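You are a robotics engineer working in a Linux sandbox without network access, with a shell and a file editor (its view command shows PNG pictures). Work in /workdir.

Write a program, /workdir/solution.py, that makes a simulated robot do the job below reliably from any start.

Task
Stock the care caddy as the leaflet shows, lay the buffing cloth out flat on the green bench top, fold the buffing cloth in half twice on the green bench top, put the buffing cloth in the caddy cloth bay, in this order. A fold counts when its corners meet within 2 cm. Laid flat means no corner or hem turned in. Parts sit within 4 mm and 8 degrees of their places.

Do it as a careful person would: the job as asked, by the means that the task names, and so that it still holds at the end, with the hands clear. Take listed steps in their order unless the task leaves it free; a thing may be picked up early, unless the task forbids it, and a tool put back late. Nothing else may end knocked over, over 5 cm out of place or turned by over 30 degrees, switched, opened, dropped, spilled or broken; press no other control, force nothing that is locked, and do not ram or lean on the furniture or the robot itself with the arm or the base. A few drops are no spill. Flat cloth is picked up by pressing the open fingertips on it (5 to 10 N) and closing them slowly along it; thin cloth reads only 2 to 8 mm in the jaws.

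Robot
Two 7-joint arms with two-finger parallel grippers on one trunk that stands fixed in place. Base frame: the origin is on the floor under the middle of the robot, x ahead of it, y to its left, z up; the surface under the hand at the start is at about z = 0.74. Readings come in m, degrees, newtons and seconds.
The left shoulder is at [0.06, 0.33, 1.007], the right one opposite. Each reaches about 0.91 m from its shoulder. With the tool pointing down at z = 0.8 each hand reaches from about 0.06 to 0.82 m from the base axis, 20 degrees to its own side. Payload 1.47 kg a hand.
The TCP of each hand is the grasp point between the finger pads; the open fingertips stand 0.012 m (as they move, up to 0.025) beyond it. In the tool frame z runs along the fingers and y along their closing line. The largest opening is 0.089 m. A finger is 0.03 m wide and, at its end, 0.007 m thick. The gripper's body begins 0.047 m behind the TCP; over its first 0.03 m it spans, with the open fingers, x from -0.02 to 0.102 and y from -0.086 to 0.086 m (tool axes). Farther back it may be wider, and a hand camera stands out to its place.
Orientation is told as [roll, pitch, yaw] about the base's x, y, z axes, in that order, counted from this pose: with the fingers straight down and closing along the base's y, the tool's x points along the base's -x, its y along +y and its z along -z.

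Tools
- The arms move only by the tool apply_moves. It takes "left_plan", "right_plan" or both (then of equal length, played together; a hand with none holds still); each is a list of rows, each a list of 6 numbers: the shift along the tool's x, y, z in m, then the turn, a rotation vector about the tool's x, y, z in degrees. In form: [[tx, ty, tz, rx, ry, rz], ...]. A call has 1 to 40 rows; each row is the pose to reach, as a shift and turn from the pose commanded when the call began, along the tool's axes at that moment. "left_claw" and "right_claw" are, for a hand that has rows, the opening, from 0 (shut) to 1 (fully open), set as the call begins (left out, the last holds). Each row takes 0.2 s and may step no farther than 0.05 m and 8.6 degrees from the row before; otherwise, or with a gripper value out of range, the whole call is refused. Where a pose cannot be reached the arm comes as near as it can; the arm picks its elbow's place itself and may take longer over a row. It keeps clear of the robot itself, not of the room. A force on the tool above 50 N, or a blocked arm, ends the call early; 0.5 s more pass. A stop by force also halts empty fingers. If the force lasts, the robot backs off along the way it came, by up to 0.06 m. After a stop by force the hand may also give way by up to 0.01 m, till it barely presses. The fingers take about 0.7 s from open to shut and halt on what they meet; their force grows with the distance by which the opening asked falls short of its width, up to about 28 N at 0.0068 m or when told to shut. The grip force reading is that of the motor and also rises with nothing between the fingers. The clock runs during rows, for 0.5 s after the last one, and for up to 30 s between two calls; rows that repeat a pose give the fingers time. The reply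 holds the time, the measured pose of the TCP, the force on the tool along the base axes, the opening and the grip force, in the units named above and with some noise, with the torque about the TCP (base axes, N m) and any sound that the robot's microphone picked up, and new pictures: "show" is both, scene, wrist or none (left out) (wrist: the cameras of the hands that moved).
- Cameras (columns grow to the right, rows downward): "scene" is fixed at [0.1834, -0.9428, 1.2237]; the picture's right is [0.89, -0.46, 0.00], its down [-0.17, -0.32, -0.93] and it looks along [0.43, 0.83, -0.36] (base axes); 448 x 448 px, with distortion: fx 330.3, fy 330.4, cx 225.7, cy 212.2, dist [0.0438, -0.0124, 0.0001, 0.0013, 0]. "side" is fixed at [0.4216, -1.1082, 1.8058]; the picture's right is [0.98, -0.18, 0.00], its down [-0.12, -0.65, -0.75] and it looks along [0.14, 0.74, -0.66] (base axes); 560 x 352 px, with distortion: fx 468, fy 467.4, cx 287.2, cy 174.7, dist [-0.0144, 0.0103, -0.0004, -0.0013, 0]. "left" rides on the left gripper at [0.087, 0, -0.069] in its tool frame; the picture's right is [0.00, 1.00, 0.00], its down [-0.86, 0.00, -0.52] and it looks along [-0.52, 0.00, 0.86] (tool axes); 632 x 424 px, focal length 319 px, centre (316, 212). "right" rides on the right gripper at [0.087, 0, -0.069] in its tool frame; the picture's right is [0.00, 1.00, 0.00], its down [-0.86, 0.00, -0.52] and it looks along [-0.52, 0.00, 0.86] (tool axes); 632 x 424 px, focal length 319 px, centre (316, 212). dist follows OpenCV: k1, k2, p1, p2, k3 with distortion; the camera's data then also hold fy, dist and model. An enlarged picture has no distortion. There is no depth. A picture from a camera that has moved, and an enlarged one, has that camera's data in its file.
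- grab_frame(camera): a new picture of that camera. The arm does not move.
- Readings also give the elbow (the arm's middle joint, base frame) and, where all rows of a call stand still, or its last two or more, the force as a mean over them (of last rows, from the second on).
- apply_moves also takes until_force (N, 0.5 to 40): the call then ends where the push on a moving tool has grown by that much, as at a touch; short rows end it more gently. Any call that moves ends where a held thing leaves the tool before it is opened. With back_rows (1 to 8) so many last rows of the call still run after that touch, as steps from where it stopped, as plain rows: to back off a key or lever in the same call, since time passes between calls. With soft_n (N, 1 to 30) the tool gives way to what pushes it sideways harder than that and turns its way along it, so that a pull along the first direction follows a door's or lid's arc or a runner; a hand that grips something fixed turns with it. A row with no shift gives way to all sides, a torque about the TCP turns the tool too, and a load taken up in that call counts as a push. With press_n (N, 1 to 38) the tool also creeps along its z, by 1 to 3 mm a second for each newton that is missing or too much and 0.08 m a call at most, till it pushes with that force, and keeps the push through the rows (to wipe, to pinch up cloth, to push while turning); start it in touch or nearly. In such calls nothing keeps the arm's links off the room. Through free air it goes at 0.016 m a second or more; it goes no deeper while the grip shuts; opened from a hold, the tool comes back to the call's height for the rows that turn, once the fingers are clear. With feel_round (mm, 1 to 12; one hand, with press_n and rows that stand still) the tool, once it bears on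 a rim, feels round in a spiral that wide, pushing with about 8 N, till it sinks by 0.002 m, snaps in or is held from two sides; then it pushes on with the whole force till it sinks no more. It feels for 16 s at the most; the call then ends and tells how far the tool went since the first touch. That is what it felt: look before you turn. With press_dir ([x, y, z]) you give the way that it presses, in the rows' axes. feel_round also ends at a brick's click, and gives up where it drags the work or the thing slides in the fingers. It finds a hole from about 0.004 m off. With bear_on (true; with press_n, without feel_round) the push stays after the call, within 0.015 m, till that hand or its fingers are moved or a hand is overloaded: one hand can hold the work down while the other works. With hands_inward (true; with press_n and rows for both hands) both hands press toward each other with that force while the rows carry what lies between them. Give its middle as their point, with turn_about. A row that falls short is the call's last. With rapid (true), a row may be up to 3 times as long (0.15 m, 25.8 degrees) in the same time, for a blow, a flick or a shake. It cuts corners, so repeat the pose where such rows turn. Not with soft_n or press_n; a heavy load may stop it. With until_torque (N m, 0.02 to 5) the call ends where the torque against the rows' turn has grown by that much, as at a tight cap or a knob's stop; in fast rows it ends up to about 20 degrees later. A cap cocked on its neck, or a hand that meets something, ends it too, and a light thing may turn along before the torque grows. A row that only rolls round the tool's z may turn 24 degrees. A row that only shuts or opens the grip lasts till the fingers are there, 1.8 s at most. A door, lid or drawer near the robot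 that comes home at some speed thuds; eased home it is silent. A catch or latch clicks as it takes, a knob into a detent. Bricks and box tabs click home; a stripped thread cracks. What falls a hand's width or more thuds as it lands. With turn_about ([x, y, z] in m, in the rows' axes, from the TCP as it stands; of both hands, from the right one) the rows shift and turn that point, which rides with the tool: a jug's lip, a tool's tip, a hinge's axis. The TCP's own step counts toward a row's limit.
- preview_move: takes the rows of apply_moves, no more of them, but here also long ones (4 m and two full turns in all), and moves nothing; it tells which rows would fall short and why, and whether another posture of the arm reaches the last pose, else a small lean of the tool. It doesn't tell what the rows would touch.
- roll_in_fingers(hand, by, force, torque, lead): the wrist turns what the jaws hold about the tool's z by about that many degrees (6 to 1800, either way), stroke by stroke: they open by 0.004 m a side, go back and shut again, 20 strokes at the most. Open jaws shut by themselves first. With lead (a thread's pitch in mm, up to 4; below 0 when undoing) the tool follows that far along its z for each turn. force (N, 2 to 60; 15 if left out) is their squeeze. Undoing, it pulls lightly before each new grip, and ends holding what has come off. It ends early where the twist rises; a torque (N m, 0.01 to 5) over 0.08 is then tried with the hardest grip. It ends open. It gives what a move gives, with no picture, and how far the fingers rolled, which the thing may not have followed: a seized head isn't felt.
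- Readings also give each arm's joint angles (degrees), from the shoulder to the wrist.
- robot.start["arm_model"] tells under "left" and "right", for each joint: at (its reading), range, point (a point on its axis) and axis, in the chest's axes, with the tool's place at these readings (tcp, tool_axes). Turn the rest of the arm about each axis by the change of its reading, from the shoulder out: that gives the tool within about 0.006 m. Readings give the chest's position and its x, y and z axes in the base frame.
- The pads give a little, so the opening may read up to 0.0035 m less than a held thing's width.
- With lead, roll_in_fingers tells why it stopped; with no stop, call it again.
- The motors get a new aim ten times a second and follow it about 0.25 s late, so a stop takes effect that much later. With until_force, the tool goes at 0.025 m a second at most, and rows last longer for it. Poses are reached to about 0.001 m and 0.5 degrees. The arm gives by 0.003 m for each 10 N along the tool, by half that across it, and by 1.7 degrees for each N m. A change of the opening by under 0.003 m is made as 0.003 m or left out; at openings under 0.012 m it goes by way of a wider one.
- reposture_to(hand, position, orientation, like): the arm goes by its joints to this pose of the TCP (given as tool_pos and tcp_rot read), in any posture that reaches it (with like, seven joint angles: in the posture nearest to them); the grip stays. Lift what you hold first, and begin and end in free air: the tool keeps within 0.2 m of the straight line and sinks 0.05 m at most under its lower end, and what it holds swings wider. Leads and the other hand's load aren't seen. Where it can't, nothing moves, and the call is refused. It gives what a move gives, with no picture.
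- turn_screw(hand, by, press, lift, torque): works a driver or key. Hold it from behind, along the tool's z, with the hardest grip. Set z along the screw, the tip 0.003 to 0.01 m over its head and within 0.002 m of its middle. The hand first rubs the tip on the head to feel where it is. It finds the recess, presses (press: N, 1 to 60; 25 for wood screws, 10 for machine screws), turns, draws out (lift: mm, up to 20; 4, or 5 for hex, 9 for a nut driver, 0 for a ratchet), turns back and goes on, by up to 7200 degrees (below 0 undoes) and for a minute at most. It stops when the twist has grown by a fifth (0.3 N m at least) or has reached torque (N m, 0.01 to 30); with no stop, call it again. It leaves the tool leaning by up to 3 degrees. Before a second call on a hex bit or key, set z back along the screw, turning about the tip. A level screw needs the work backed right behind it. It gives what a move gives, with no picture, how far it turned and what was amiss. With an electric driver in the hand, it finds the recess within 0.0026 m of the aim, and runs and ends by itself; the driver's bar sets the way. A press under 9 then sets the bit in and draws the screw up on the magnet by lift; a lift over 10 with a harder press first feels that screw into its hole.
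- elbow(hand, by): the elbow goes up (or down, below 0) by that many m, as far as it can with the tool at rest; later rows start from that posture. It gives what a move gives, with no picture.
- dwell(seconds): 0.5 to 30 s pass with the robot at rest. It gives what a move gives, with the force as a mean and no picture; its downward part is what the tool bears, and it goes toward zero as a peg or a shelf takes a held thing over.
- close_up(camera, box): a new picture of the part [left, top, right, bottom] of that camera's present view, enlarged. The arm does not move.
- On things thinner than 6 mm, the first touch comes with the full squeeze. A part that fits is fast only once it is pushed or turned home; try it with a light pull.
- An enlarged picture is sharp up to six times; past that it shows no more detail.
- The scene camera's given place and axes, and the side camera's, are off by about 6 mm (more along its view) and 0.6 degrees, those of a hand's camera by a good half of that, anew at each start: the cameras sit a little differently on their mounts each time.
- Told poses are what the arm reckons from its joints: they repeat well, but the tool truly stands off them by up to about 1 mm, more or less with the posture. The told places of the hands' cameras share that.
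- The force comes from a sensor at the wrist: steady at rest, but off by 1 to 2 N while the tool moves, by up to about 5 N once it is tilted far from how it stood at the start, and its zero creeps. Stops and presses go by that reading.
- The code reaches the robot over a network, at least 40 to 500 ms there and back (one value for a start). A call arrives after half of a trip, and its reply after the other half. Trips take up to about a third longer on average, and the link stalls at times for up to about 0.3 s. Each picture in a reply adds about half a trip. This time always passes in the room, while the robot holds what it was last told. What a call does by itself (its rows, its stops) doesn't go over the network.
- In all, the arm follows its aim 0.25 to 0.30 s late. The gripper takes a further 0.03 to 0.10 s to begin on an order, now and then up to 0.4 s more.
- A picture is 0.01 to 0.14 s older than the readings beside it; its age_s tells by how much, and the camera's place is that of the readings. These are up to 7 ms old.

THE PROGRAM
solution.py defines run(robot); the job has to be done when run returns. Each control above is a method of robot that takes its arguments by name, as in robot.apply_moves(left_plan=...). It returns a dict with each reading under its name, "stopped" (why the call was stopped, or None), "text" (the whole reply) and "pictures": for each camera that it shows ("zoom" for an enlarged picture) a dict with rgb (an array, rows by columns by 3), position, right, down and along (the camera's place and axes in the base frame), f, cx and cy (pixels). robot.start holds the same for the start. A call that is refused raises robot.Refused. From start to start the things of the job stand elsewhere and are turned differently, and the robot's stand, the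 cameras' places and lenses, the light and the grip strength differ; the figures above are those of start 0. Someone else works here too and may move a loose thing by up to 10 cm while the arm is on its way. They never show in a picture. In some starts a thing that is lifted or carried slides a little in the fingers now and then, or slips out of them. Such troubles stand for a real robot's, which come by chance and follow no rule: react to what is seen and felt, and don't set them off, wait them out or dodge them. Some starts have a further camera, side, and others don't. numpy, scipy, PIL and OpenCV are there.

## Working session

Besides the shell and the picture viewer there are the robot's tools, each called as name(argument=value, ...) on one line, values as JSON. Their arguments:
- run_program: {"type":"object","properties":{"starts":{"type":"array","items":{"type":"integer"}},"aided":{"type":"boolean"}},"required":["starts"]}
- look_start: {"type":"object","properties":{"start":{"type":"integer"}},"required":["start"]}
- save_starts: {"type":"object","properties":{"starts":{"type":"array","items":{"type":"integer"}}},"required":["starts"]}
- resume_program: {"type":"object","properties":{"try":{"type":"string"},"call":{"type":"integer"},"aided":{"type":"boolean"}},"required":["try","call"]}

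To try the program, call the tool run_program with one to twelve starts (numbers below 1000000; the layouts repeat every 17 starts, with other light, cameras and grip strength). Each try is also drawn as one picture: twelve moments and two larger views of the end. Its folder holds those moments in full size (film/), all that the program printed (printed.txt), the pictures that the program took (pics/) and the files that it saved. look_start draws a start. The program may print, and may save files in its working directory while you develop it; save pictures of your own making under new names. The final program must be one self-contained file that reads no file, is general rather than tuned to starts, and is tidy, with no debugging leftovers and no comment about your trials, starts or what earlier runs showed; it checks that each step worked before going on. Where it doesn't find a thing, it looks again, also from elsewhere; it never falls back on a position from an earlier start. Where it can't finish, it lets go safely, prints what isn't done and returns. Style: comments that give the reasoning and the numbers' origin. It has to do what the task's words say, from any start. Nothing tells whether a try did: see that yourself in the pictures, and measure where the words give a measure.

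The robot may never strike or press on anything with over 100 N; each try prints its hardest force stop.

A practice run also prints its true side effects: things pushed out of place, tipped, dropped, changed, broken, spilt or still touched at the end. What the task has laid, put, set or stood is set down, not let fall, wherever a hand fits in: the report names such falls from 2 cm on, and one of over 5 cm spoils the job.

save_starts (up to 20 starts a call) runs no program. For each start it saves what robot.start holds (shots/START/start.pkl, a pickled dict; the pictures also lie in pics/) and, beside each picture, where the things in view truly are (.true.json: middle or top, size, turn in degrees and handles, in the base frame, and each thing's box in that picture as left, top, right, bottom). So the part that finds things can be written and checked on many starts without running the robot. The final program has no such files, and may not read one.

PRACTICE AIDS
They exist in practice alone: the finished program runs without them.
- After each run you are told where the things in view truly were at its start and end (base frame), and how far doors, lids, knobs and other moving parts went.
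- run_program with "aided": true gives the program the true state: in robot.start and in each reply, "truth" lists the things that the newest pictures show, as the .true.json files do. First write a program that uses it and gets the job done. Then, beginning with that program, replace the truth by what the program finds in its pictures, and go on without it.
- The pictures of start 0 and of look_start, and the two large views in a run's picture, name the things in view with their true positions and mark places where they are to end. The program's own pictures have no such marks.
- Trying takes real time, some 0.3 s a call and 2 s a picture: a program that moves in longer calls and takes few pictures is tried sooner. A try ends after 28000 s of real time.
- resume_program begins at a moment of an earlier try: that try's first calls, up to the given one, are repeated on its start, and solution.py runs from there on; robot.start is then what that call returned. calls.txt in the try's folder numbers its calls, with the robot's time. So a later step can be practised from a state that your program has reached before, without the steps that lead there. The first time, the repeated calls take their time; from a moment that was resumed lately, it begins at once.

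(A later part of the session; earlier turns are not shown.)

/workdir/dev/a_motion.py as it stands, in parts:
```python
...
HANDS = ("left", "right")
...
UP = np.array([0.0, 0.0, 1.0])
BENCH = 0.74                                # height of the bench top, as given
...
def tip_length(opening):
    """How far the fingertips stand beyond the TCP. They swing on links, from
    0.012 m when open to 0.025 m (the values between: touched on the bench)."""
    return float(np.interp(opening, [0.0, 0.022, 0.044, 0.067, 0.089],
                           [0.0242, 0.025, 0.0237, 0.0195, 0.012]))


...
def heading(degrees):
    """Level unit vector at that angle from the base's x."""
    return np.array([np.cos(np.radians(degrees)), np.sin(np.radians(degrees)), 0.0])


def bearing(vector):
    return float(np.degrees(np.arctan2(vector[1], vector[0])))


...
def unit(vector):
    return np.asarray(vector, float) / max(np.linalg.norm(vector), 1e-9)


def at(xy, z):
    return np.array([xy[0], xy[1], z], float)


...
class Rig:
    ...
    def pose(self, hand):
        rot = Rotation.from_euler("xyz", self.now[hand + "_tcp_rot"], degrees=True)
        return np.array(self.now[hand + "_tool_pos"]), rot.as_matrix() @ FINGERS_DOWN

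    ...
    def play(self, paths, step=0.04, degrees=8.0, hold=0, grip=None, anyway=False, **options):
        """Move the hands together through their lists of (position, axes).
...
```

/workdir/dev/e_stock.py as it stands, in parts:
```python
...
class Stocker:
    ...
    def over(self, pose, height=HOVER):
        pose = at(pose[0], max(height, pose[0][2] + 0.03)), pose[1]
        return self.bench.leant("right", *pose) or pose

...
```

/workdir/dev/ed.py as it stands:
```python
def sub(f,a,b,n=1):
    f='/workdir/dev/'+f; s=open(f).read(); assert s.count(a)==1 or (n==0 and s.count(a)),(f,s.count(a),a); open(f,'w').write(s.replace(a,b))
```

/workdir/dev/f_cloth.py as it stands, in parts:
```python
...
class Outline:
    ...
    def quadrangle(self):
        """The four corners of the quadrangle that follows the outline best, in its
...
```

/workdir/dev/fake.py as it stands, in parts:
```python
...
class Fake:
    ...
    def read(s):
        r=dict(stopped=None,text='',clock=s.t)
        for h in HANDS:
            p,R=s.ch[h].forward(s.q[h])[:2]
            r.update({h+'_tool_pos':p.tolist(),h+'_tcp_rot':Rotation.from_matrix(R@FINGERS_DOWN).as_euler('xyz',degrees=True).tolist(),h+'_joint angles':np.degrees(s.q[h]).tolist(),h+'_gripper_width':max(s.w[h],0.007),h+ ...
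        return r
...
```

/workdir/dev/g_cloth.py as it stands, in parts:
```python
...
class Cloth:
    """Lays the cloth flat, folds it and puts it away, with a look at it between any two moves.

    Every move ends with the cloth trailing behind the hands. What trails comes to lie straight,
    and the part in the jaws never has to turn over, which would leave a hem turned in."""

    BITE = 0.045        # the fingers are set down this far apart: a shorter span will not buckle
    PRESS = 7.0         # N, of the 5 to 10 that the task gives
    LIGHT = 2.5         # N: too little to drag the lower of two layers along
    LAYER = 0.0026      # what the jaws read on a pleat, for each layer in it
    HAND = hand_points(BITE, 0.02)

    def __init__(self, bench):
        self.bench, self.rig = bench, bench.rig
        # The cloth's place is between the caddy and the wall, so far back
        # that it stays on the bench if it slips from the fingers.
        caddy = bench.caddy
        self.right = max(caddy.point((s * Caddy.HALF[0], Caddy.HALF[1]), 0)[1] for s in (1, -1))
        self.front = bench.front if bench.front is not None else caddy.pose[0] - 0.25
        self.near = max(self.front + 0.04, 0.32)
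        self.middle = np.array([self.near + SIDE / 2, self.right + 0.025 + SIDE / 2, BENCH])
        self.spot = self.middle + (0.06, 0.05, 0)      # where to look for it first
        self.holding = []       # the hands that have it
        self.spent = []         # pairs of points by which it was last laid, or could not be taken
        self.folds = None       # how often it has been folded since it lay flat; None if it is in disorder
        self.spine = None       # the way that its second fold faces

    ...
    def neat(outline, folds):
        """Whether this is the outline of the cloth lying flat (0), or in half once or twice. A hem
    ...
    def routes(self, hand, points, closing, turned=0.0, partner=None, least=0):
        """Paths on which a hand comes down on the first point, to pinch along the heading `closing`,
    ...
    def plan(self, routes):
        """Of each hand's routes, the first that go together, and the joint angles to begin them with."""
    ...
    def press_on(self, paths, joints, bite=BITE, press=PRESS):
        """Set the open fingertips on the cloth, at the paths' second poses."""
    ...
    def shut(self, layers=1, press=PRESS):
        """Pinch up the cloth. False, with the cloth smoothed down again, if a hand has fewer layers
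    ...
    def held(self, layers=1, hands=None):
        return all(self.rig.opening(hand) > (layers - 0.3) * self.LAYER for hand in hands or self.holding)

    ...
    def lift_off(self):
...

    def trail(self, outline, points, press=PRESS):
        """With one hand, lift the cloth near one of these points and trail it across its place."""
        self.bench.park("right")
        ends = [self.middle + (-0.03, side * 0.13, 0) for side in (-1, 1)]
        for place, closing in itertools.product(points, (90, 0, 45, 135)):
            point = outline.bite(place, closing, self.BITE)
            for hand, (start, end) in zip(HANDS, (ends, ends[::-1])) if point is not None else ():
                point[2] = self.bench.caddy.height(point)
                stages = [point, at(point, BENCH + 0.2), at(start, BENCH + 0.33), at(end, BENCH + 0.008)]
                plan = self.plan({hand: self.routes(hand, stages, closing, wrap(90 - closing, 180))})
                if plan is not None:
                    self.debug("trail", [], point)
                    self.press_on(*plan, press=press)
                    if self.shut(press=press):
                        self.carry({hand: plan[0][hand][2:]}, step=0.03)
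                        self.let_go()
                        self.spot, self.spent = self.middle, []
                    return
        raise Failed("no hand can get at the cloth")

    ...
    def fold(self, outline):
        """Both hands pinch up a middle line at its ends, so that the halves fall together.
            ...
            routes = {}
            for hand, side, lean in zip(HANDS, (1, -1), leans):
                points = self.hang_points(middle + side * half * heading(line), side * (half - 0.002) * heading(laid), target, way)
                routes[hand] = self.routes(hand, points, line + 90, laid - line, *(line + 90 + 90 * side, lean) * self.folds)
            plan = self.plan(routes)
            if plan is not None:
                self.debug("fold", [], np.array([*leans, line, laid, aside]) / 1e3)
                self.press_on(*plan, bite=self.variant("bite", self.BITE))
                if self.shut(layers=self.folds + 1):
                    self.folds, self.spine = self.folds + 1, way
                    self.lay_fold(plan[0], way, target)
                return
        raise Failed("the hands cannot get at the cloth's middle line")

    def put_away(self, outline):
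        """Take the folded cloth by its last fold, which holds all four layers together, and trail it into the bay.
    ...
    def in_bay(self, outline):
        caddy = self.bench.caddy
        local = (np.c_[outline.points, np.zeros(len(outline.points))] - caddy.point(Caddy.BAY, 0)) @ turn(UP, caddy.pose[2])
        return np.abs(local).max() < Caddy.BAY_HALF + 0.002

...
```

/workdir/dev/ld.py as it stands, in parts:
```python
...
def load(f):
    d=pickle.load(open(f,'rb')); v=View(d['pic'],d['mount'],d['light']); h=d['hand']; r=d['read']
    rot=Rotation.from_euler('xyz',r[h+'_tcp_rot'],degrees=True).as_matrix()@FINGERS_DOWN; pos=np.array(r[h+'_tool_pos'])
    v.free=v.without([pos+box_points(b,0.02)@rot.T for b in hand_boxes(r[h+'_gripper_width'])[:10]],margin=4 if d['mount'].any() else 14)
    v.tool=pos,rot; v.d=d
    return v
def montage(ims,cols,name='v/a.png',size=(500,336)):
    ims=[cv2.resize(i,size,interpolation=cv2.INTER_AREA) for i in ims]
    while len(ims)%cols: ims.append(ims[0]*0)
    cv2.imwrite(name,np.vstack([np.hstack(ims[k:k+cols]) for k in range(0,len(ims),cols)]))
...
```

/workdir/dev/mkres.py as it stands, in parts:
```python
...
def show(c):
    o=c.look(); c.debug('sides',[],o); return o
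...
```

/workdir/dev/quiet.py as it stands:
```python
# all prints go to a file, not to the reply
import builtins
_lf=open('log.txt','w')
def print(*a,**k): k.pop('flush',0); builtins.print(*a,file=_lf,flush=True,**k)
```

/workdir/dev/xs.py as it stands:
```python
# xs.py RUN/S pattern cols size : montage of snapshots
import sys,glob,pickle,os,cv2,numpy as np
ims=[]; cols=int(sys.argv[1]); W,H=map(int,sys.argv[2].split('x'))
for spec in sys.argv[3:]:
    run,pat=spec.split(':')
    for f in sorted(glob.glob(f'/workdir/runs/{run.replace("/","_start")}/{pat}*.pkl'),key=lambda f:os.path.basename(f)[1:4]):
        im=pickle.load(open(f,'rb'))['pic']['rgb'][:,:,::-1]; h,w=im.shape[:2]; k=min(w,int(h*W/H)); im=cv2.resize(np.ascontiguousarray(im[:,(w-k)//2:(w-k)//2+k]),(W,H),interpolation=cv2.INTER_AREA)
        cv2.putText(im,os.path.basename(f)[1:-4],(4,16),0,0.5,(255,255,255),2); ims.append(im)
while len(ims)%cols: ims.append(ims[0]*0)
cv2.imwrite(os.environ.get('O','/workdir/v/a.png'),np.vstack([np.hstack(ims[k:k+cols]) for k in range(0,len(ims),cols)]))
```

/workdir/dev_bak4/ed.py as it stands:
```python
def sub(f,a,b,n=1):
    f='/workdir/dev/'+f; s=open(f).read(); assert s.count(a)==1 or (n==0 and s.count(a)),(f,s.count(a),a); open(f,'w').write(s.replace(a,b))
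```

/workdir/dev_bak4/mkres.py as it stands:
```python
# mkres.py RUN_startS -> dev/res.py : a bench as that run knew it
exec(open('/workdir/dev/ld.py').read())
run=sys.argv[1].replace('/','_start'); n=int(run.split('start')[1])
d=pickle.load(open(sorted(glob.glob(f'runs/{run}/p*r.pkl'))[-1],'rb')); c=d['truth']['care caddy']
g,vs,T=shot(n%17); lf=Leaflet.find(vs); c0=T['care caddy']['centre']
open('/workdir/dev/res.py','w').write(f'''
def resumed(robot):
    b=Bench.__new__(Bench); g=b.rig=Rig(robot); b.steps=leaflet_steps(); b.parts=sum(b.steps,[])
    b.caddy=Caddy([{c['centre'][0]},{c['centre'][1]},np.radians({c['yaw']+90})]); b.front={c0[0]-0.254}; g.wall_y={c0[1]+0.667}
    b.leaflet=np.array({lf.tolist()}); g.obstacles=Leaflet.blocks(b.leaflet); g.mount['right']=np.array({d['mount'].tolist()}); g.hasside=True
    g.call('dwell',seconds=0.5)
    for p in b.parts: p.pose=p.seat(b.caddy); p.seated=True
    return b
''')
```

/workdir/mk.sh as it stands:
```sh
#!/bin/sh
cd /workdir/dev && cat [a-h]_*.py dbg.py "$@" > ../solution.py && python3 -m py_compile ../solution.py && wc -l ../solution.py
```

View /workdir/v/a.png

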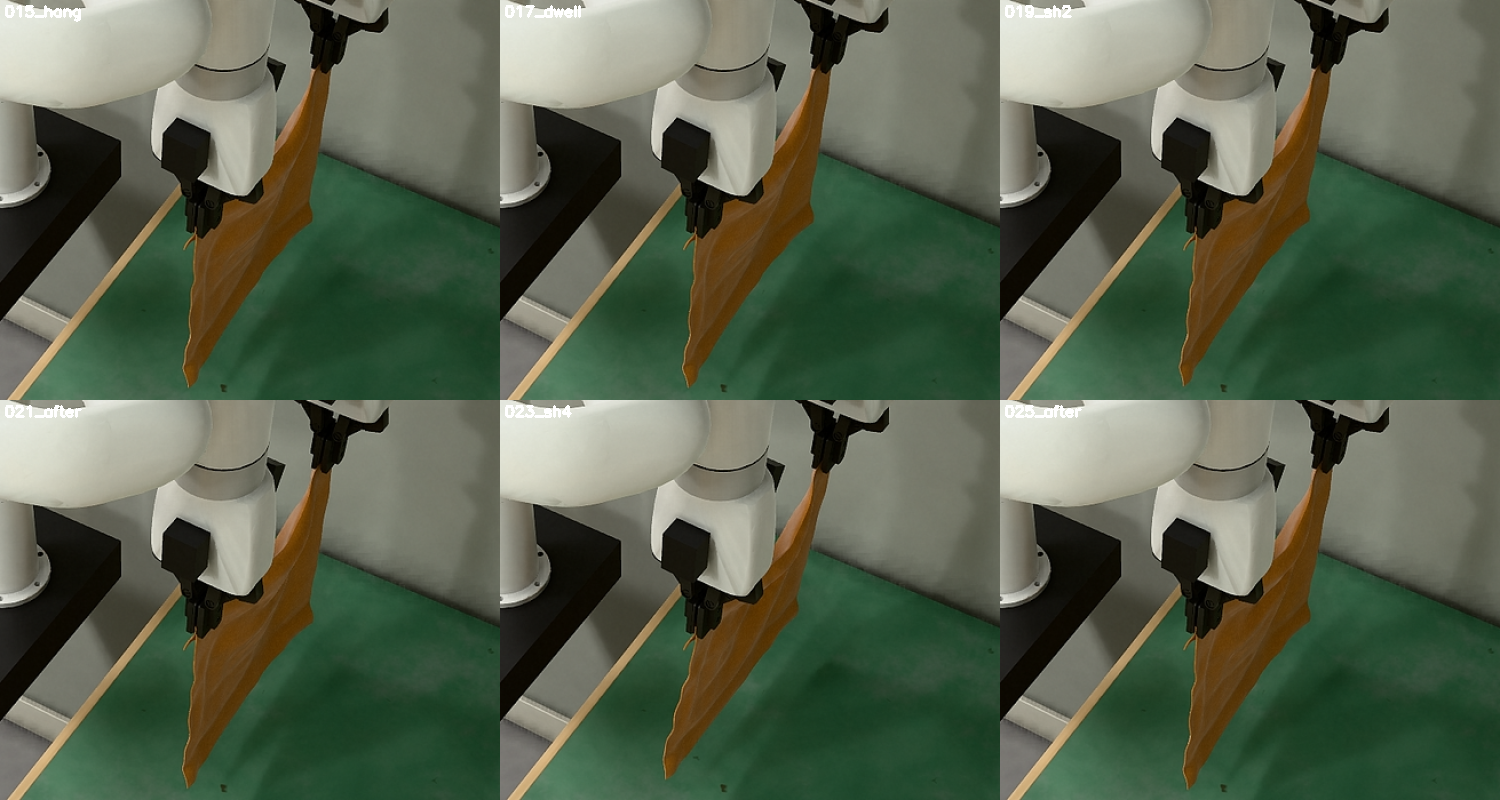

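View /workdir/v/b.png

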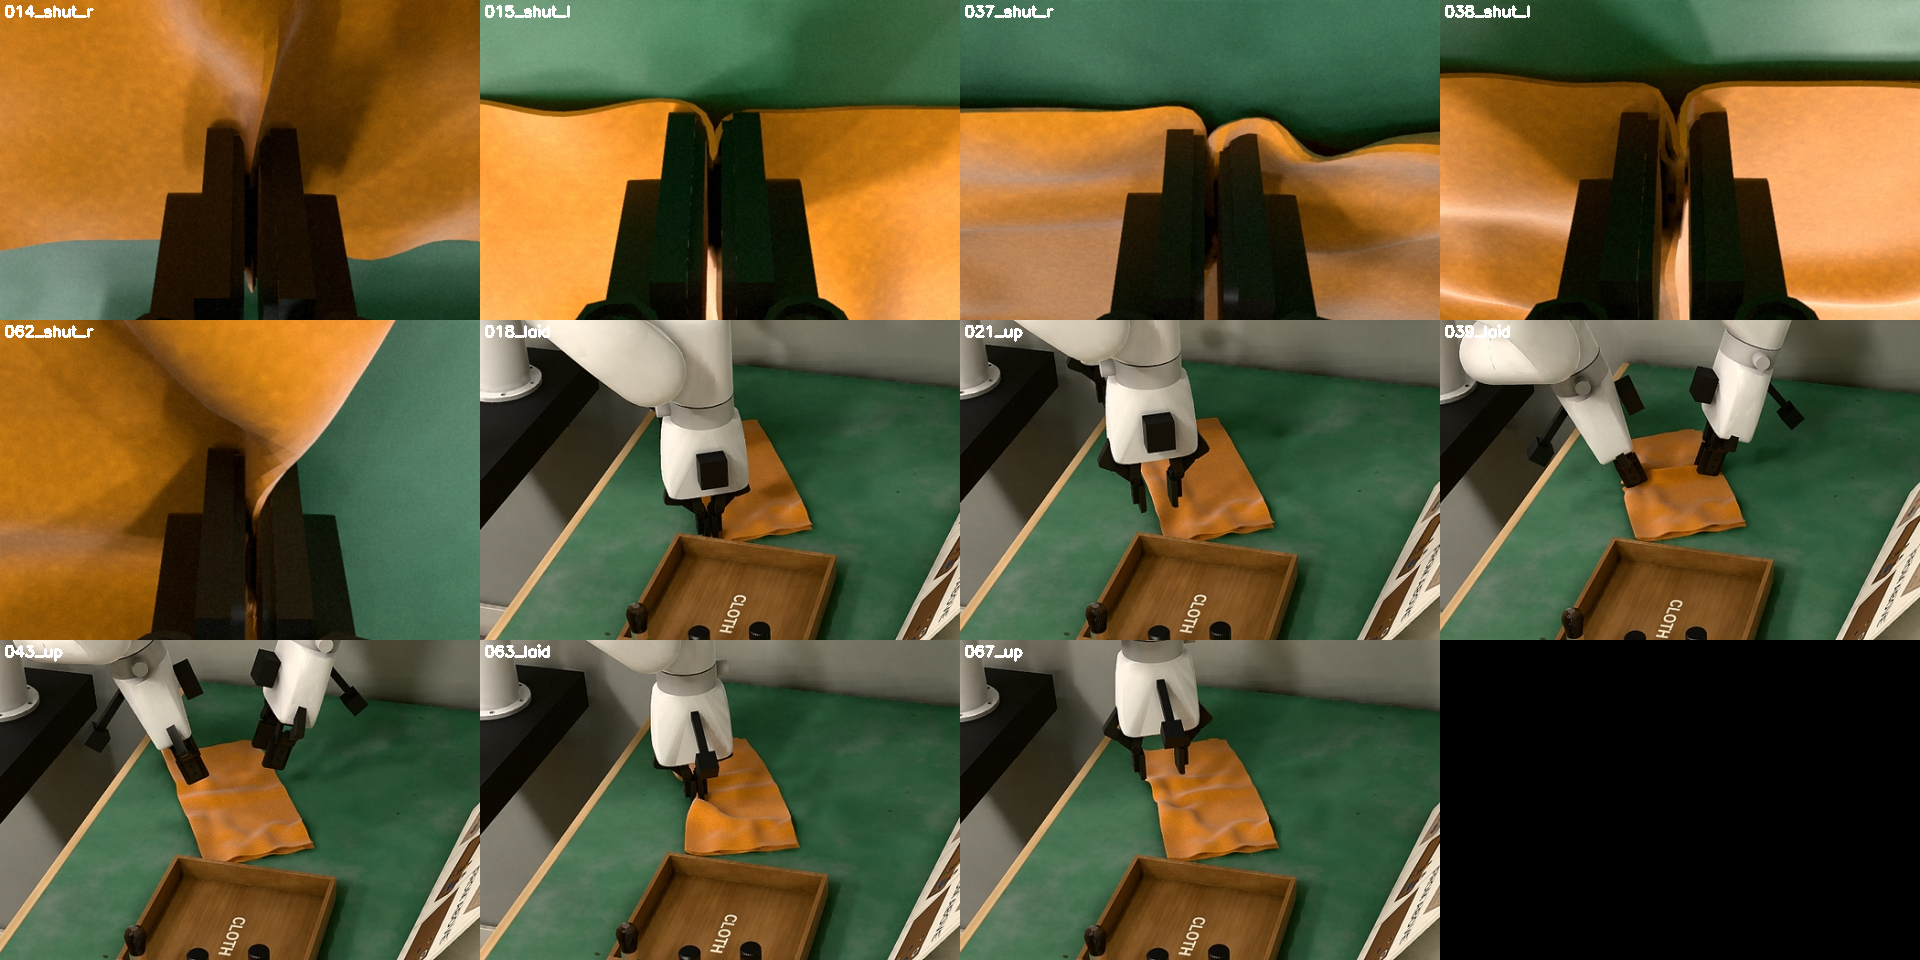

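```bash
cd /workdir; python3 - <<'E'
exec(open('/workdir/dev/ed.py').read())
sub('g_cloth.py','''    def trail(self, outline, points, press=PRESS):''','''    def wipe_plan(self, strokes):
        """A plan for strokes, each a hand with the point that its inner finger holds and the heading that the outer one takes."""
        return self.plan({hand: self.routes(hand, [at(point + by * heading(way), BENCH) for by in (0.01, 0.05)], way)
                          for hand, (point, way) in strokes.items()})

    def wipe(self, strokes, plan, press=5):
        """One finger holds the cloth down. The other goes outward along it as the hand
        opens, meets a hem that is turned in, and pushes it over. It draws ridges out too."""
        rig, opened = self.rig, 0.013
        self.press_on(*plan, bite=opened, press=press)
        self.debug("pressed", self.holding)
        for opening in self.variant("steps", (0.033, 0.052, 0.068, 0.08, 0.089)):
            sink = (tip_length(opened) - tip_length(opening)) * UP
            rig.play({hand: [(rig.pose(hand)[0] + (opening - opened) / 2 * heading(way) - sink, rig.pose(hand)[1])]
                      for hand, (_, way) in strokes.items()}, step=0.01, grip=opening, hold=1, anyway=True, press_n=press)
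            opened = opening
            self.debug("op", self.holding)
        self.lift_off()

    def trail(self, outline, points, press=PRESS):''')
sub('g_cloth.py','''                if self.shut(layers=self.folds + 1):
''','''                # Along the first fold one layer in the jaws brings the other with it.
                if self.shut(layers={hand: 1 + self.folds * (side * self.spine @ heading(line) < 0) for hand, side in zip(HANDS, (1, -1))}):
''')
sub('g_cloth.py','''        return all(self.rig.opening(hand) > (layers - 0.3) * self.LAYER for hand in hands or self.holding)''',
'''        return all(self.rig.opening(hand) > ((layers[hand] if isinstance(layers, dict) else layers) - 0.3) * self.LAYER for hand in hands or self.holding)''')
sub('g_cloth.py','''        self.spine = None       # the way that its second fold faces''','''        self.spine = heading(180)       # the way that its last fold faces''')
E
cat > dev/x16.py <<'E'
def folds(c,b,g):
    global SNAP,WRIST
    SNAP=('laid','up','carried'); WRIST=('shut',)
    c.folds=1; c.spine=heading(210); o=show(c); c.fold(o); o=show(c); print(c.neat(o,2))
    if c.folds==2: c.put_away(o); o=show(c); print(c.neat(o,2),c.in_bay(o))
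def wipe(c,b,g):
    global WRIST
    WRIST=('pressed','op'); o=show(c); q=o.quadrangle()[0]; far=sorted(sorted(q,key=lambda p:-p[0])[:2],key=lambda p:-p[1]); al=unit(far[0]-far[1]); w=bearing(al)-90
    S={h:(p-0.055*heading(w)-s*0.04*al,w) for h,p,s in zip(HANDS,far,(1,-1))}
    c.wipe(S,c.wipe_plan(S)); show(c)
E
python3 dev/mkres.py 037/2@27=folds 036/7@164=wipe; cat runs/037_start2/calls.txt | sed -n '1,3p;176,210p' | tr '\n' ';'
```

```text
[(48.3, 'folds'), (315.9, 'wipe')]
1 4.8 s apply_moves;2 9.2 s reposture_to;3 10.9 s apply_moves;176 278.8 s apply_moves;177 278.9 s grab_frame;178 279.1 s close_up;179 280.3 s dwell;180 281.4 s apply_moves;181 281.5 s grab_frame;182 281.8 s close_up;183 285.5 s apply_moves;184 286.7 s reposture_to;185 288.1 s reposture_to;186 291.1 s apply_moves;187 292.3 s reposture_to;188 293.9 s apply_moves;189 295.3 s apply_moves;190 296.8 s apply_moves;191 303.2 s apply_moves;192 303.4 s close_up;193 303.5 s close_up;194 309.5 s apply_moves;195 309.6 s grab_frame;196 309.9 s close_up;197 311.2 s apply_moves;198 312.5 s apply_moves;199 312.6 s close_up;200 313.7 s apply_moves;201 317.5 s apply_moves;202 318.7 s apply_moves;203 322.9 s apply_moves;204 323.0 s grab_frame;205 323.2 s close_up;206 330.3 s apply_moves;207 331.4 s reposture_to;208 333.0 s reposture_to;209 335.2 s apply_moves;210 336.4 s reposture_to;
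```

```bash
cd /workdir; python3 dev/mkres.py 037/2@205=folds 036/7@164=wipe && ./mk.sh quiet.py r1.py c1.py res.py x16.py
```

```text
[(323.2, 'folds'), (315.9, 'wipe')]
2420 ../solution.py
```

resume_program(try="036_start7", call=164, aided=true)

```text
start 7: the program ran to its end; ended at 368 s after 39 calls; force stops 0; side effects: none; picture: runs/039_start7/film.png
truly, at the start (base frame, m): guitar polish bottle middle [0.365, -0.163, 0.796], turned -120.0 degrees; lemon oil bottle middle [0.333, -0.273, 0.789], turned 77.0 degrees; fret paste tin middle [0.32, 0.146, 0.753], turned -50.0 degrees; string cleaner stick middle [0.285, -0.28, 0.78], turned -107.0 degrees; fret eraser middle [0.343, -0.029, 0.754], turned 161.0 degrees; dusting brush middle [0.341, 0.026, 0.79], turned -79.0 degrees; buffing cloth middle [0.458, 0.246, 0.763], its own corners [[0.408, 0.25, 0.741], [0.428, 0.142, 0.741], [0.392, 0.236, 0.796], [0.547, 0.356, 0.741]], 23% lying open; green bench top top [0.677, 0.135, 0.74], turned 90.0 degrees; caddy cloth bay top [0.532, -0.036, 0.746], turned 90.0 degrees; care caddy middle [0.532, -0.102, 0.757], turned -90.0 degrees; care kit leaflet middle [0.841, -0.05, 0.873], turned -89.0 degrees
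truly, at the end (base frame, m): guitar polish bottle middle [0.598, -0.231, 0.804], turned -120.0 degrees; lemon oil bottle middle [0.598, -0.161, 0.797], turned 137.0 degrees; fret paste tin middle [0.532, -0.228, 0.775], turned 31.0 degrees; string cleaner stick middle [0.535, -0.162, 0.788], turned 173.0 degrees; fret eraser middle [0.467, -0.227, 0.774], turned 90.0 degrees; dusting brush middle [0.473, -0.16, 0.798], turned -79.0 degrees; buffing cloth middle [0.533, 0.248, 0.742], its own corners [[0.678, 0.102, 0.746], [0.385, 0.107, 0.747], [0.388, 0.399, 0.741], [0.68, 0.388, 0.754]], 98% lying open; green bench top top [0.677, 0.135, 0.74], turned 90.0 degrees; caddy cloth bay top [0.532, -0.036, 0.746], turned 90.0 degrees
```

resume_program(try="037_start2", call=205, aided=true)

```text
start 2: the program ran to its end; ended at 367 s after 28 calls; force stops 0; side effects: none; picture: runs/040_start2/film.png
truly, at the start (base frame, m): guitar polish bottle middle [0.354, -0.129, 0.796], turned 0.0 degrees; lemon oil bottle middle [0.486, 0.029, 0.789], turned -49.0 degrees; fret paste tin middle [0.429, -0.204, 0.753], turned -172.0 degrees; string cleaner stick middle [0.405, -0.314, 0.78], turned -56.0 degrees; fret eraser middle [0.359, 0.0, 0.754], turned -66.0 degrees; dusting brush middle [0.546, 0.051, 0.79], turned -124.0 degrees; buffing cloth middle [0.515, 0.221, 0.758], its own corners [[0.478, 0.229, 0.741], [0.504, 0.122, 0.741], [0.451, 0.195, 0.745], [0.596, 0.329, 0.741]], 23% lying open; green bench top top [0.727, 0.035, 0.74], turned 90.0 degrees; caddy cloth bay top [0.582, -0.136, 0.746], turned 90.0 degrees; care caddy middle [0.582, -0.202, 0.757], turned -90.0 degrees
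truly, at the end (base frame, m): guitar polish bottle middle [0.648, -0.329, 0.804], turned -5.0 degrees; lemon oil bottle middle [0.649, -0.261, 0.797], turned 7.0 degrees; fret paste tin middle [0.582, -0.329, 0.775], turned -93.0 degrees; string cleaner stick middle [0.586, -0.261, 0.788], turned -54.0 degrees; fret eraser middle [0.516, -0.328, 0.774], turned -90.0 degrees; dusting brush middle [0.521, -0.259, 0.798], turned -124.0 degrees; buffing cloth middle [0.502, 0.148, 0.743], its own corners [[0.635, 0.058, 0.742], [0.633, 0.06, 0.748], [0.493, 0.306, 0.741], [0.479, 0.309, 0.742]], 50% lying open; green bench top top [0.727, 0.035, 0.74], turned 90.0 degrees; caddy cloth bay top [0.582, -0.136, 0.746], turned 90.0 degrees
```

```bash
cd /workdir; for d in runs/039* runs/040*; do cut -c1-250 $d/log.txt; done; python3 dev/xs.py 6 330x220 039/7:w 040/2:w 040/2:x; cp v/a.png v/b.png; TOP=1 python3 dev/story.py 039/7 040/2
```

```text
wipe 01:10:30
#6 t=321 LOOK folds=None open=0.88 whole=True sides [292, 257, 292, 263] stray 6 mid [482, 250] truth [[581, 102, 749], [352, 109, 747], [355, 399, 741], [584, 396, 746]] 0.86 0.752
#12 t=336 pressed r[564, 142, 743] yaw268 ln0 sw-6 F[-0.9, -0.2, 5.3] w13.3 l[570, 353, 742] yaw268 ln0 sw-31 F[-1.0, -0.4, 5.4] w12.6
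#39 t=366 LOOK folds=None open=0.99 whole=False sides [294, 296, 293, 292] stray 21 mid [531, 246] truth [[678, 102, 746], [385, 107, 747], [388, 399, 741], [680, 388, 754]] 0.98 0.755
rt 52 49.0 01:11:22
folds 01:12:27
#4 t=326 LOOK folds=1 open=0.50 whole=True sides [150, 293, 145, 295] stray 6 mid [500, 149] truth [[634, 54, 742], [633, 57, 748], [490, 309, 742], [485, 307, 741]] 0.5 0.755
#4 t=326 fold [20, 20, 30, 35, -90]
#13 t=350 shut r[459, 131, 748] yaw30 ln20 sw-3 F[-0.1, 0.0, 7.9] w2.9 l[543, 174, 747] yaw209 ln20 sw-30 F[-0.1, -0.6, 8.0] w4.3
#15 t=350 laid r[459, 131, 748] yaw30 ln20 sw-3 F[-0.1, 0.0, 7.9] w2.9 l[543, 174, 747] yaw209 ln20 sw-30 F[-0.1, -0.6, 8.0] w4.3
#28 t=367 LOOK folds=1 open=0.50 whole=True sides [150, 290, 146, 298] stray 12 mid [499, 150] truth [[635, 58, 742], [633, 60, 748], [493, 306, 741], [479, 309, 742]] 0.5 0.756
False
rt 51 42.200000000000045 01:13:18
4
```

View /workdir/v/a.png

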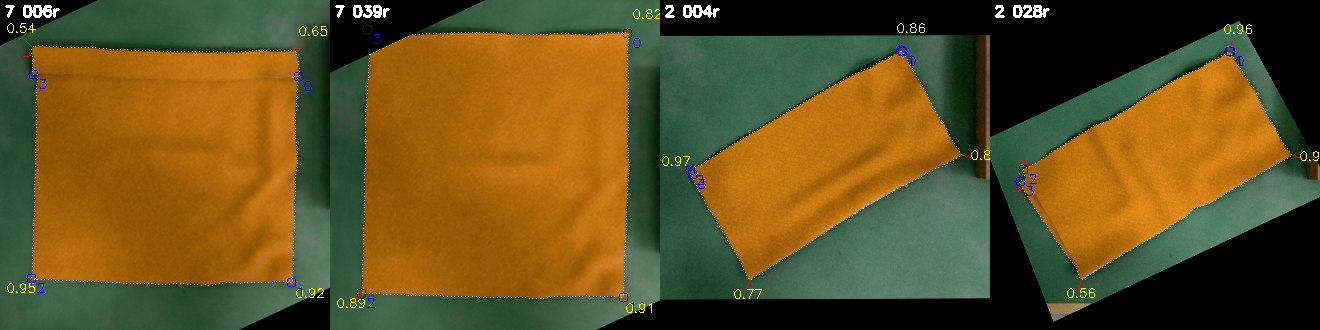

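View /workdir/v/b.png

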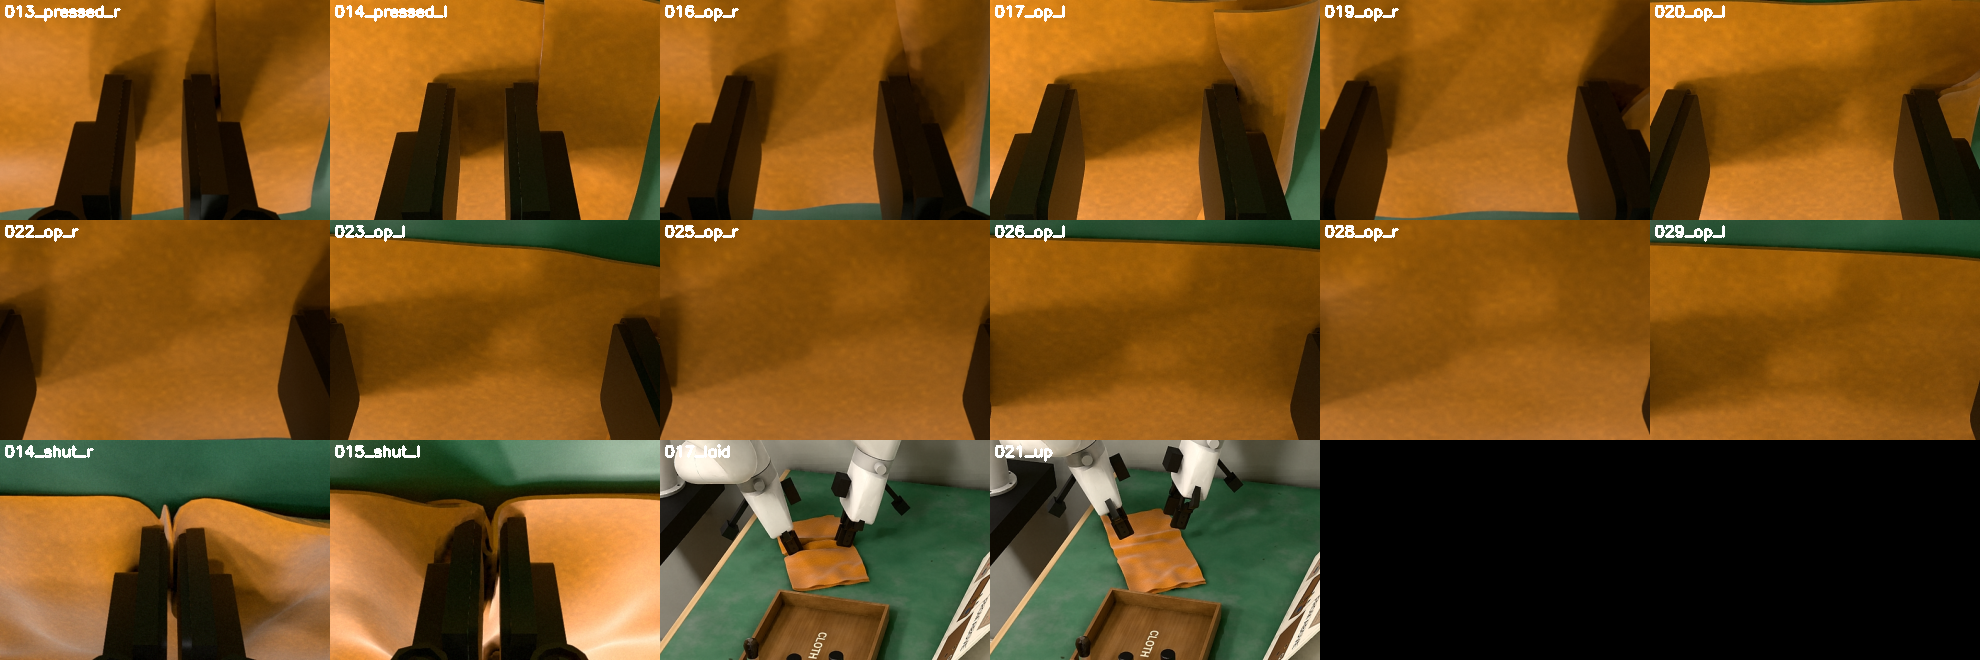

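```bash
cd /workdir; python3 - <<'E'
exec(open('/workdir/dev/ed.py').read())
sub('g_cloth.py','''((layers[hand] if isinstance(layers, dict) else layers) - 0.3) * self.LAYER''','''self.PLEAT[(layers[hand] if isinstance(layers, dict) else layers) - 1]''')
sub('g_cloth.py','''    LAYER = 0.0026      # what the jaws read on a pleat, for each layer in it''','''    PLEAT = (0.0018, 0.0039)    # the jaws read more than this on a pleat of one layer, and of two''')
E
./mk.sh quiet.py r1.py c1.py res.py x16.py; python3 - <<'E'
exec(open('/workdir/dev/ld.py').read())
fs=sorted(glob.glob('runs/039_start7/p*r.pkl'))
ims=[]
for f in fs:
    v=load(f); print(f,v.f,v.pos,v.rgb.shape)
    if v.f<330: im=v.rgb[:,:,::-1].copy(); im[v.free<0.5]//=2; ims.append(im)
montage(ims,3,size=(632,424))
E
```

```text
2420 ../solution.py
runs/039_start7/p003r.pkl 318.9 [0.46 0.23 1.26] (424, 632, 3)
runs/039_start7/p005r.pkl 318.9 [0.47 0.24 1.26] (424, 632, 3)
runs/039_start7/p006r.pkl 516.0 [0.47 0.24 1.26] (424, 632, 3)
runs/039_start7/p036r.pkl 318.9 [0.47 0.24 1.26] (424, 632, 3)
runs/039_start7/p038r.pkl 318.9 [0.53 0.24 1.19] (424, 632, 3)
runs/039_start7/p039r.pkl 469.4 [0.52 0.24 1.19] (424, 632, 3)
```

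resume_program(try="037_start2", call=205, aided=true)

```text
start 2: the program ran to its end; ended at 406 s after 52 calls; force stops 0; side effects: none; picture: runs/041_start2/film.png
truly, at the start (base frame, m): guitar polish bottle middle [0.354, -0.129, 0.796], turned 0.0 degrees; lemon oil bottle middle [0.486, 0.029, 0.789], turned -49.0 degrees; fret paste tin middle [0.429, -0.204, 0.753], turned -172.0 degrees; string cleaner stick middle [0.405, -0.314, 0.78], turned -56.0 degrees; fret eraser middle [0.359, 0.0, 0.754], turned -66.0 degrees; dusting brush middle [0.546, 0.051, 0.79], turned -124.0 degrees; buffing cloth middle [0.515, 0.221, 0.758], its own corners [[0.478, 0.229, 0.741], [0.504, 0.122, 0.741], [0.451, 0.195, 0.745], [0.596, 0.329, 0.741]], 23% lying open; green bench top top [0.727, 0.035, 0.74], turned 90.0 degrees; caddy cloth bay top [0.582, -0.136, 0.746], turned 90.0 degrees; care caddy middle [0.582, -0.202, 0.757], turned -90.0 degrees
truly, at the end (base frame, m): guitar polish bottle middle [0.648, -0.33, 0.804], turned -5.0 degrees; lemon oil bottle middle [0.649, -0.262, 0.797], turned 7.0 degrees; fret paste tin middle [0.582, -0.33, 0.775], turned -93.0 degrees; string cleaner stick middle [0.586, -0.262, 0.788], turned -54.0 degrees; fret eraser middle [0.516, -0.329, 0.774], turned -90.0 degrees; dusting brush middle [0.521, -0.26, 0.798], turned -124.0 degrees; buffing cloth middle [0.569, -0.104, 0.761], its own corners [[0.522, 0.009, 0.741], [0.646, -0.061, 0.747], [0.656, -0.068, 0.747], [0.509, 0.003, 0.777]], 31% lying open; green bench top top [0.727, 0.035, 0.74], turned 90.0 degrees; caddy cloth bay top [0.582, -0.137, 0.746], turned 90.0 degrees; care caddy middle [0.582, -0.203, 0.757],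 turned -90.0 degrees
```

View /workdir/v/a.png

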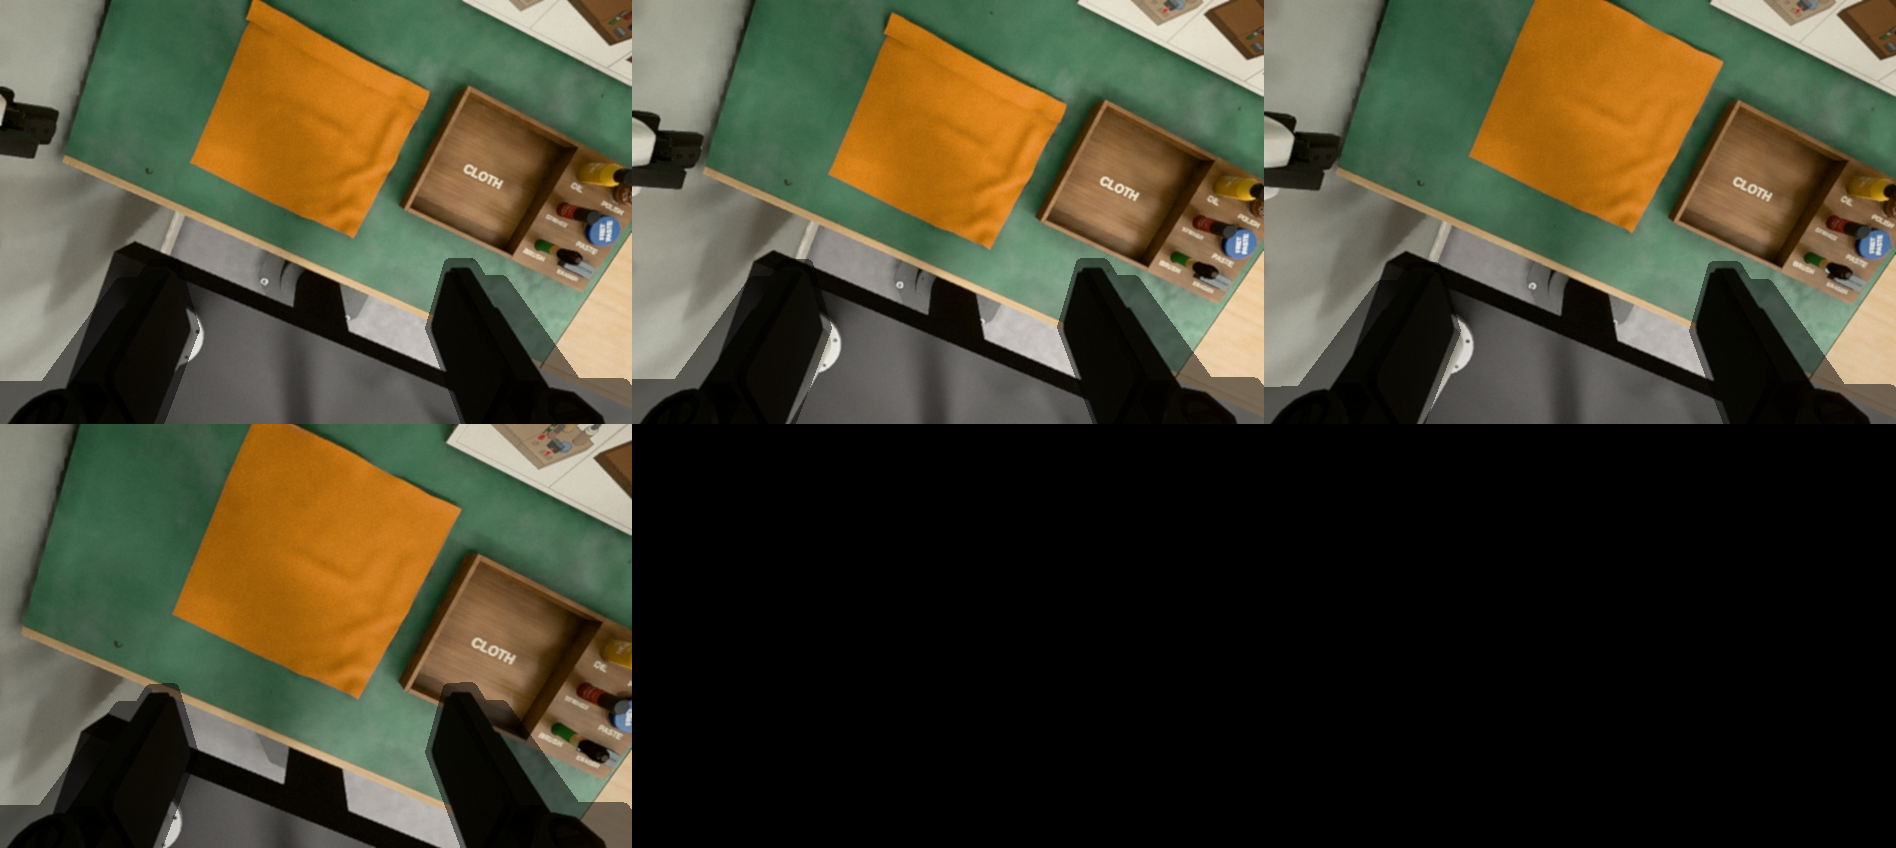

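```bash
cd /workdir; for d in runs/041*; do cut -c1-250 $d/log.txt; done; TOP=1 python3 dev/story.py 041/2; cp v/a.png v/c.png; python3 dev/xs.py 5 390x260  041/2:w 041/2:x; python3 -c "
import cv2,numpy as np
a=cv2.imread('v/a.png');c=cv2.imread('v/c.png');w=max(a.shape[1],c.shape[1]);P=lambda i:np.pad(i,((0,0),(0,w-i.shape[1]),(0,0)));cv2.imwrite('v/b.png',np.vstack([P(c),P(a)]))"
```

```text
folds 01:14:03
#4 t=326 LOOK folds=1 open=0.50 whole=True sides [150, 293, 146, 295] stray 6 mid [500, 149] truth [[634, 54, 742], [633, 57, 748], [490, 309, 742], [485, 307, 741]] 0.5 0.755
#4 t=326 fold [20, 20, 30, 35, -90]
#13 t=349 shut r[457, 129, 748] yaw30 ln21 sw-2 F[-0.5, 0.0, 7.3] w6.7 l[542, 173, 747] yaw210 ln20 sw-29 F[-0.3, -0.6, 8.2] w4.3
#20 t=358 laid r[483, 72, 756] yaw35 ln30 sw8 F[-0.1, 0.3, 0.5] w2.4 l[563, 128, 755] yaw215 ln20 sw-41 F[-1.3, 0.4, 1.7] w4.3
#30 t=372 LOOK folds=2 open=0.26 whole=True sides [161, 141, 147, 160] stray 9 mid [493, 147] truth [[518, 250, 741], [533, 222, 741], [514, 238, 743], [492, 239, 745]] 0.27 0.76
False
#41 t=392 shut r[520, 110, 744] yaw212 ln0 sw-1 F[0.7, -1.5, 5.1] w5.3
#44 t=399 laid r[591, -188, 759] yaw180 ln20 sw6 F[0.3, 0.2, 1.9] w2.4
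#52 t=406 LOOK folds=2 open=0.30 whole=True sides [224, 237, 142, 127] stray 48 mid [575, -103] truth [[522, 9, 741], [646, -61, 747], [656, -68, 747], [509, 3, 777]] 0.31 0.8
False False
rt 112 81.5 01:15:55
3
```

View /workdir/v/b.png

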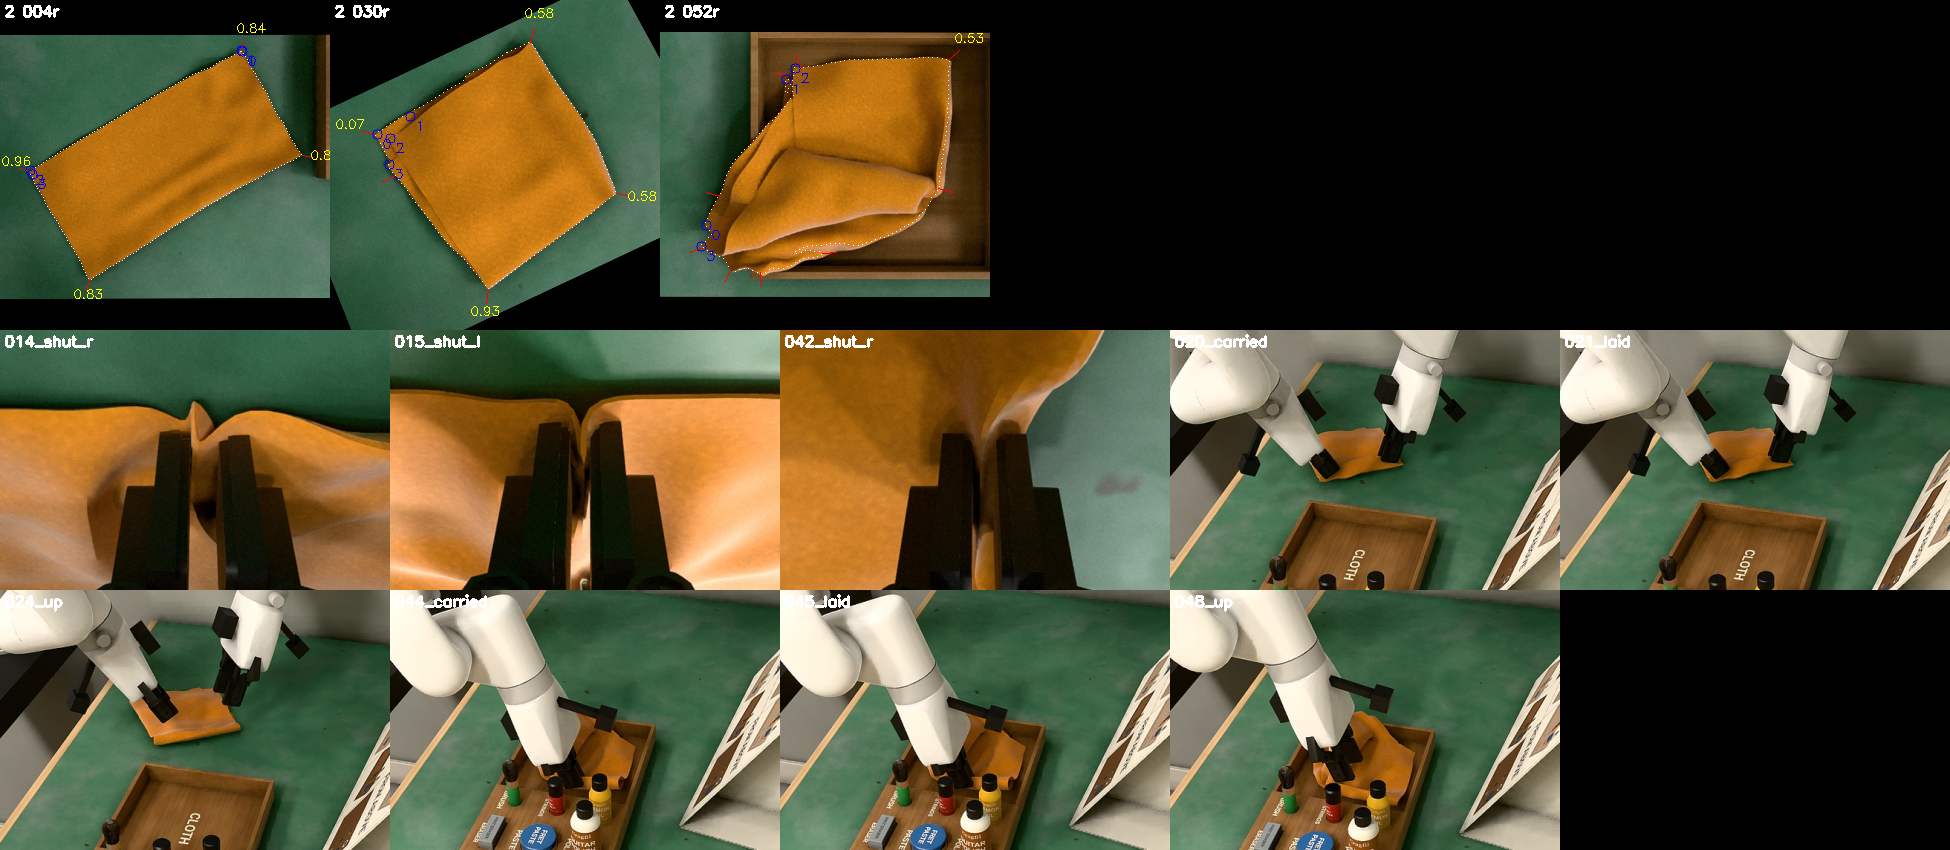

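```bash
cd /workdir; python3 - <<'E'
import pickle,numpy as np,glob
np.set_printoptions(precision=0,suppress=True)
u=np.array([np.cos(np.radians(120)),np.sin(np.radians(120)),0]); v=np.array([u[1],-u[0],0])
for a,b in (('runs/037_start2/p027r.pkl','runs/037_start2/x039_laid.pkl'),('runs/040_start2/p004r.pkl','runs/040_start2/x017_laid.pkl')):
    A,B=[np.array(pickle.load(open(f,'rb'))['truth']['buffing cloth']['own_corners']) for f in (a,b)]
    print((B-A)@u*1e3,(B-A)@v*1e3,A[:,2]*1e3)
E
grep -l "^2 0.045" runs/*/log.txt | head -1 | xargs cut -c1-150
```

```text
[ 15.  16. -23. -16.] [-0. -1.  5.  2.] [742. 748. 742. 741.]
[ 18.  18. -28. -18.] [-2. -3.  5. -1.] [742. 748. 742. 741.]
#4 t=325 LOOK folds=1 open=0.50 whole=True sides [148, 296, 148, 295] stray 8 mid [456, 159] truth [[390, 306, 743], [391, 11, 741], [385, 15, 742], [
2 0.045
#11 t=346 shut l[455, 259, 742] yaw271 ln0 sw-28 F[0.0, 0.0, 2.1] w2.3
3 0.045
#20 t=366 shut l[456, 232, 746] yaw270 ln0 sw-29 F[0.7, 0.2, 3.0] w6.5
4 0.045
#29 t=382 shut l[457, 203, 743] yaw271 ln0 sw-30 F[0.8, 0.0, 4.0] w10.1
5 0.045
#38 t=397 shut l[458, 176, 743] yaw271 ln0 sw-30 F[-0.3, -0.1, 6.2] w10.4
7 0.045
#47 t=412 shut l[458, 147, 743] yaw271 ln1 sw-29 F[0.6, 0.3, 6.2] w10.4
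4 0.035
#56 t=431 shut l[457, 118, 742] yaw271 ln0 sw-30 F[0.3, 0.5, 3.9] w2.0
7 0.035
#65 t=450 shut l[457, 90, 743] yaw271 ln0 sw-30 F[-0.8, -0.5, 6.4] w4.3
3 0.06
#74 t=469 shut l[457, 62, 743] yaw270 ln0 sw-30 F[-0.7, 0.5, 2.8] w3.6
#84 t=486 LOOK folds=1 open=0.47 whole=True sides [146, 290, 130, 296] stray 8 mid [465, 158] truth [[388, 297, 746], [402, 10, 741], [400, 13, 742], 
rt 292.0525004863739 00:09:52
```

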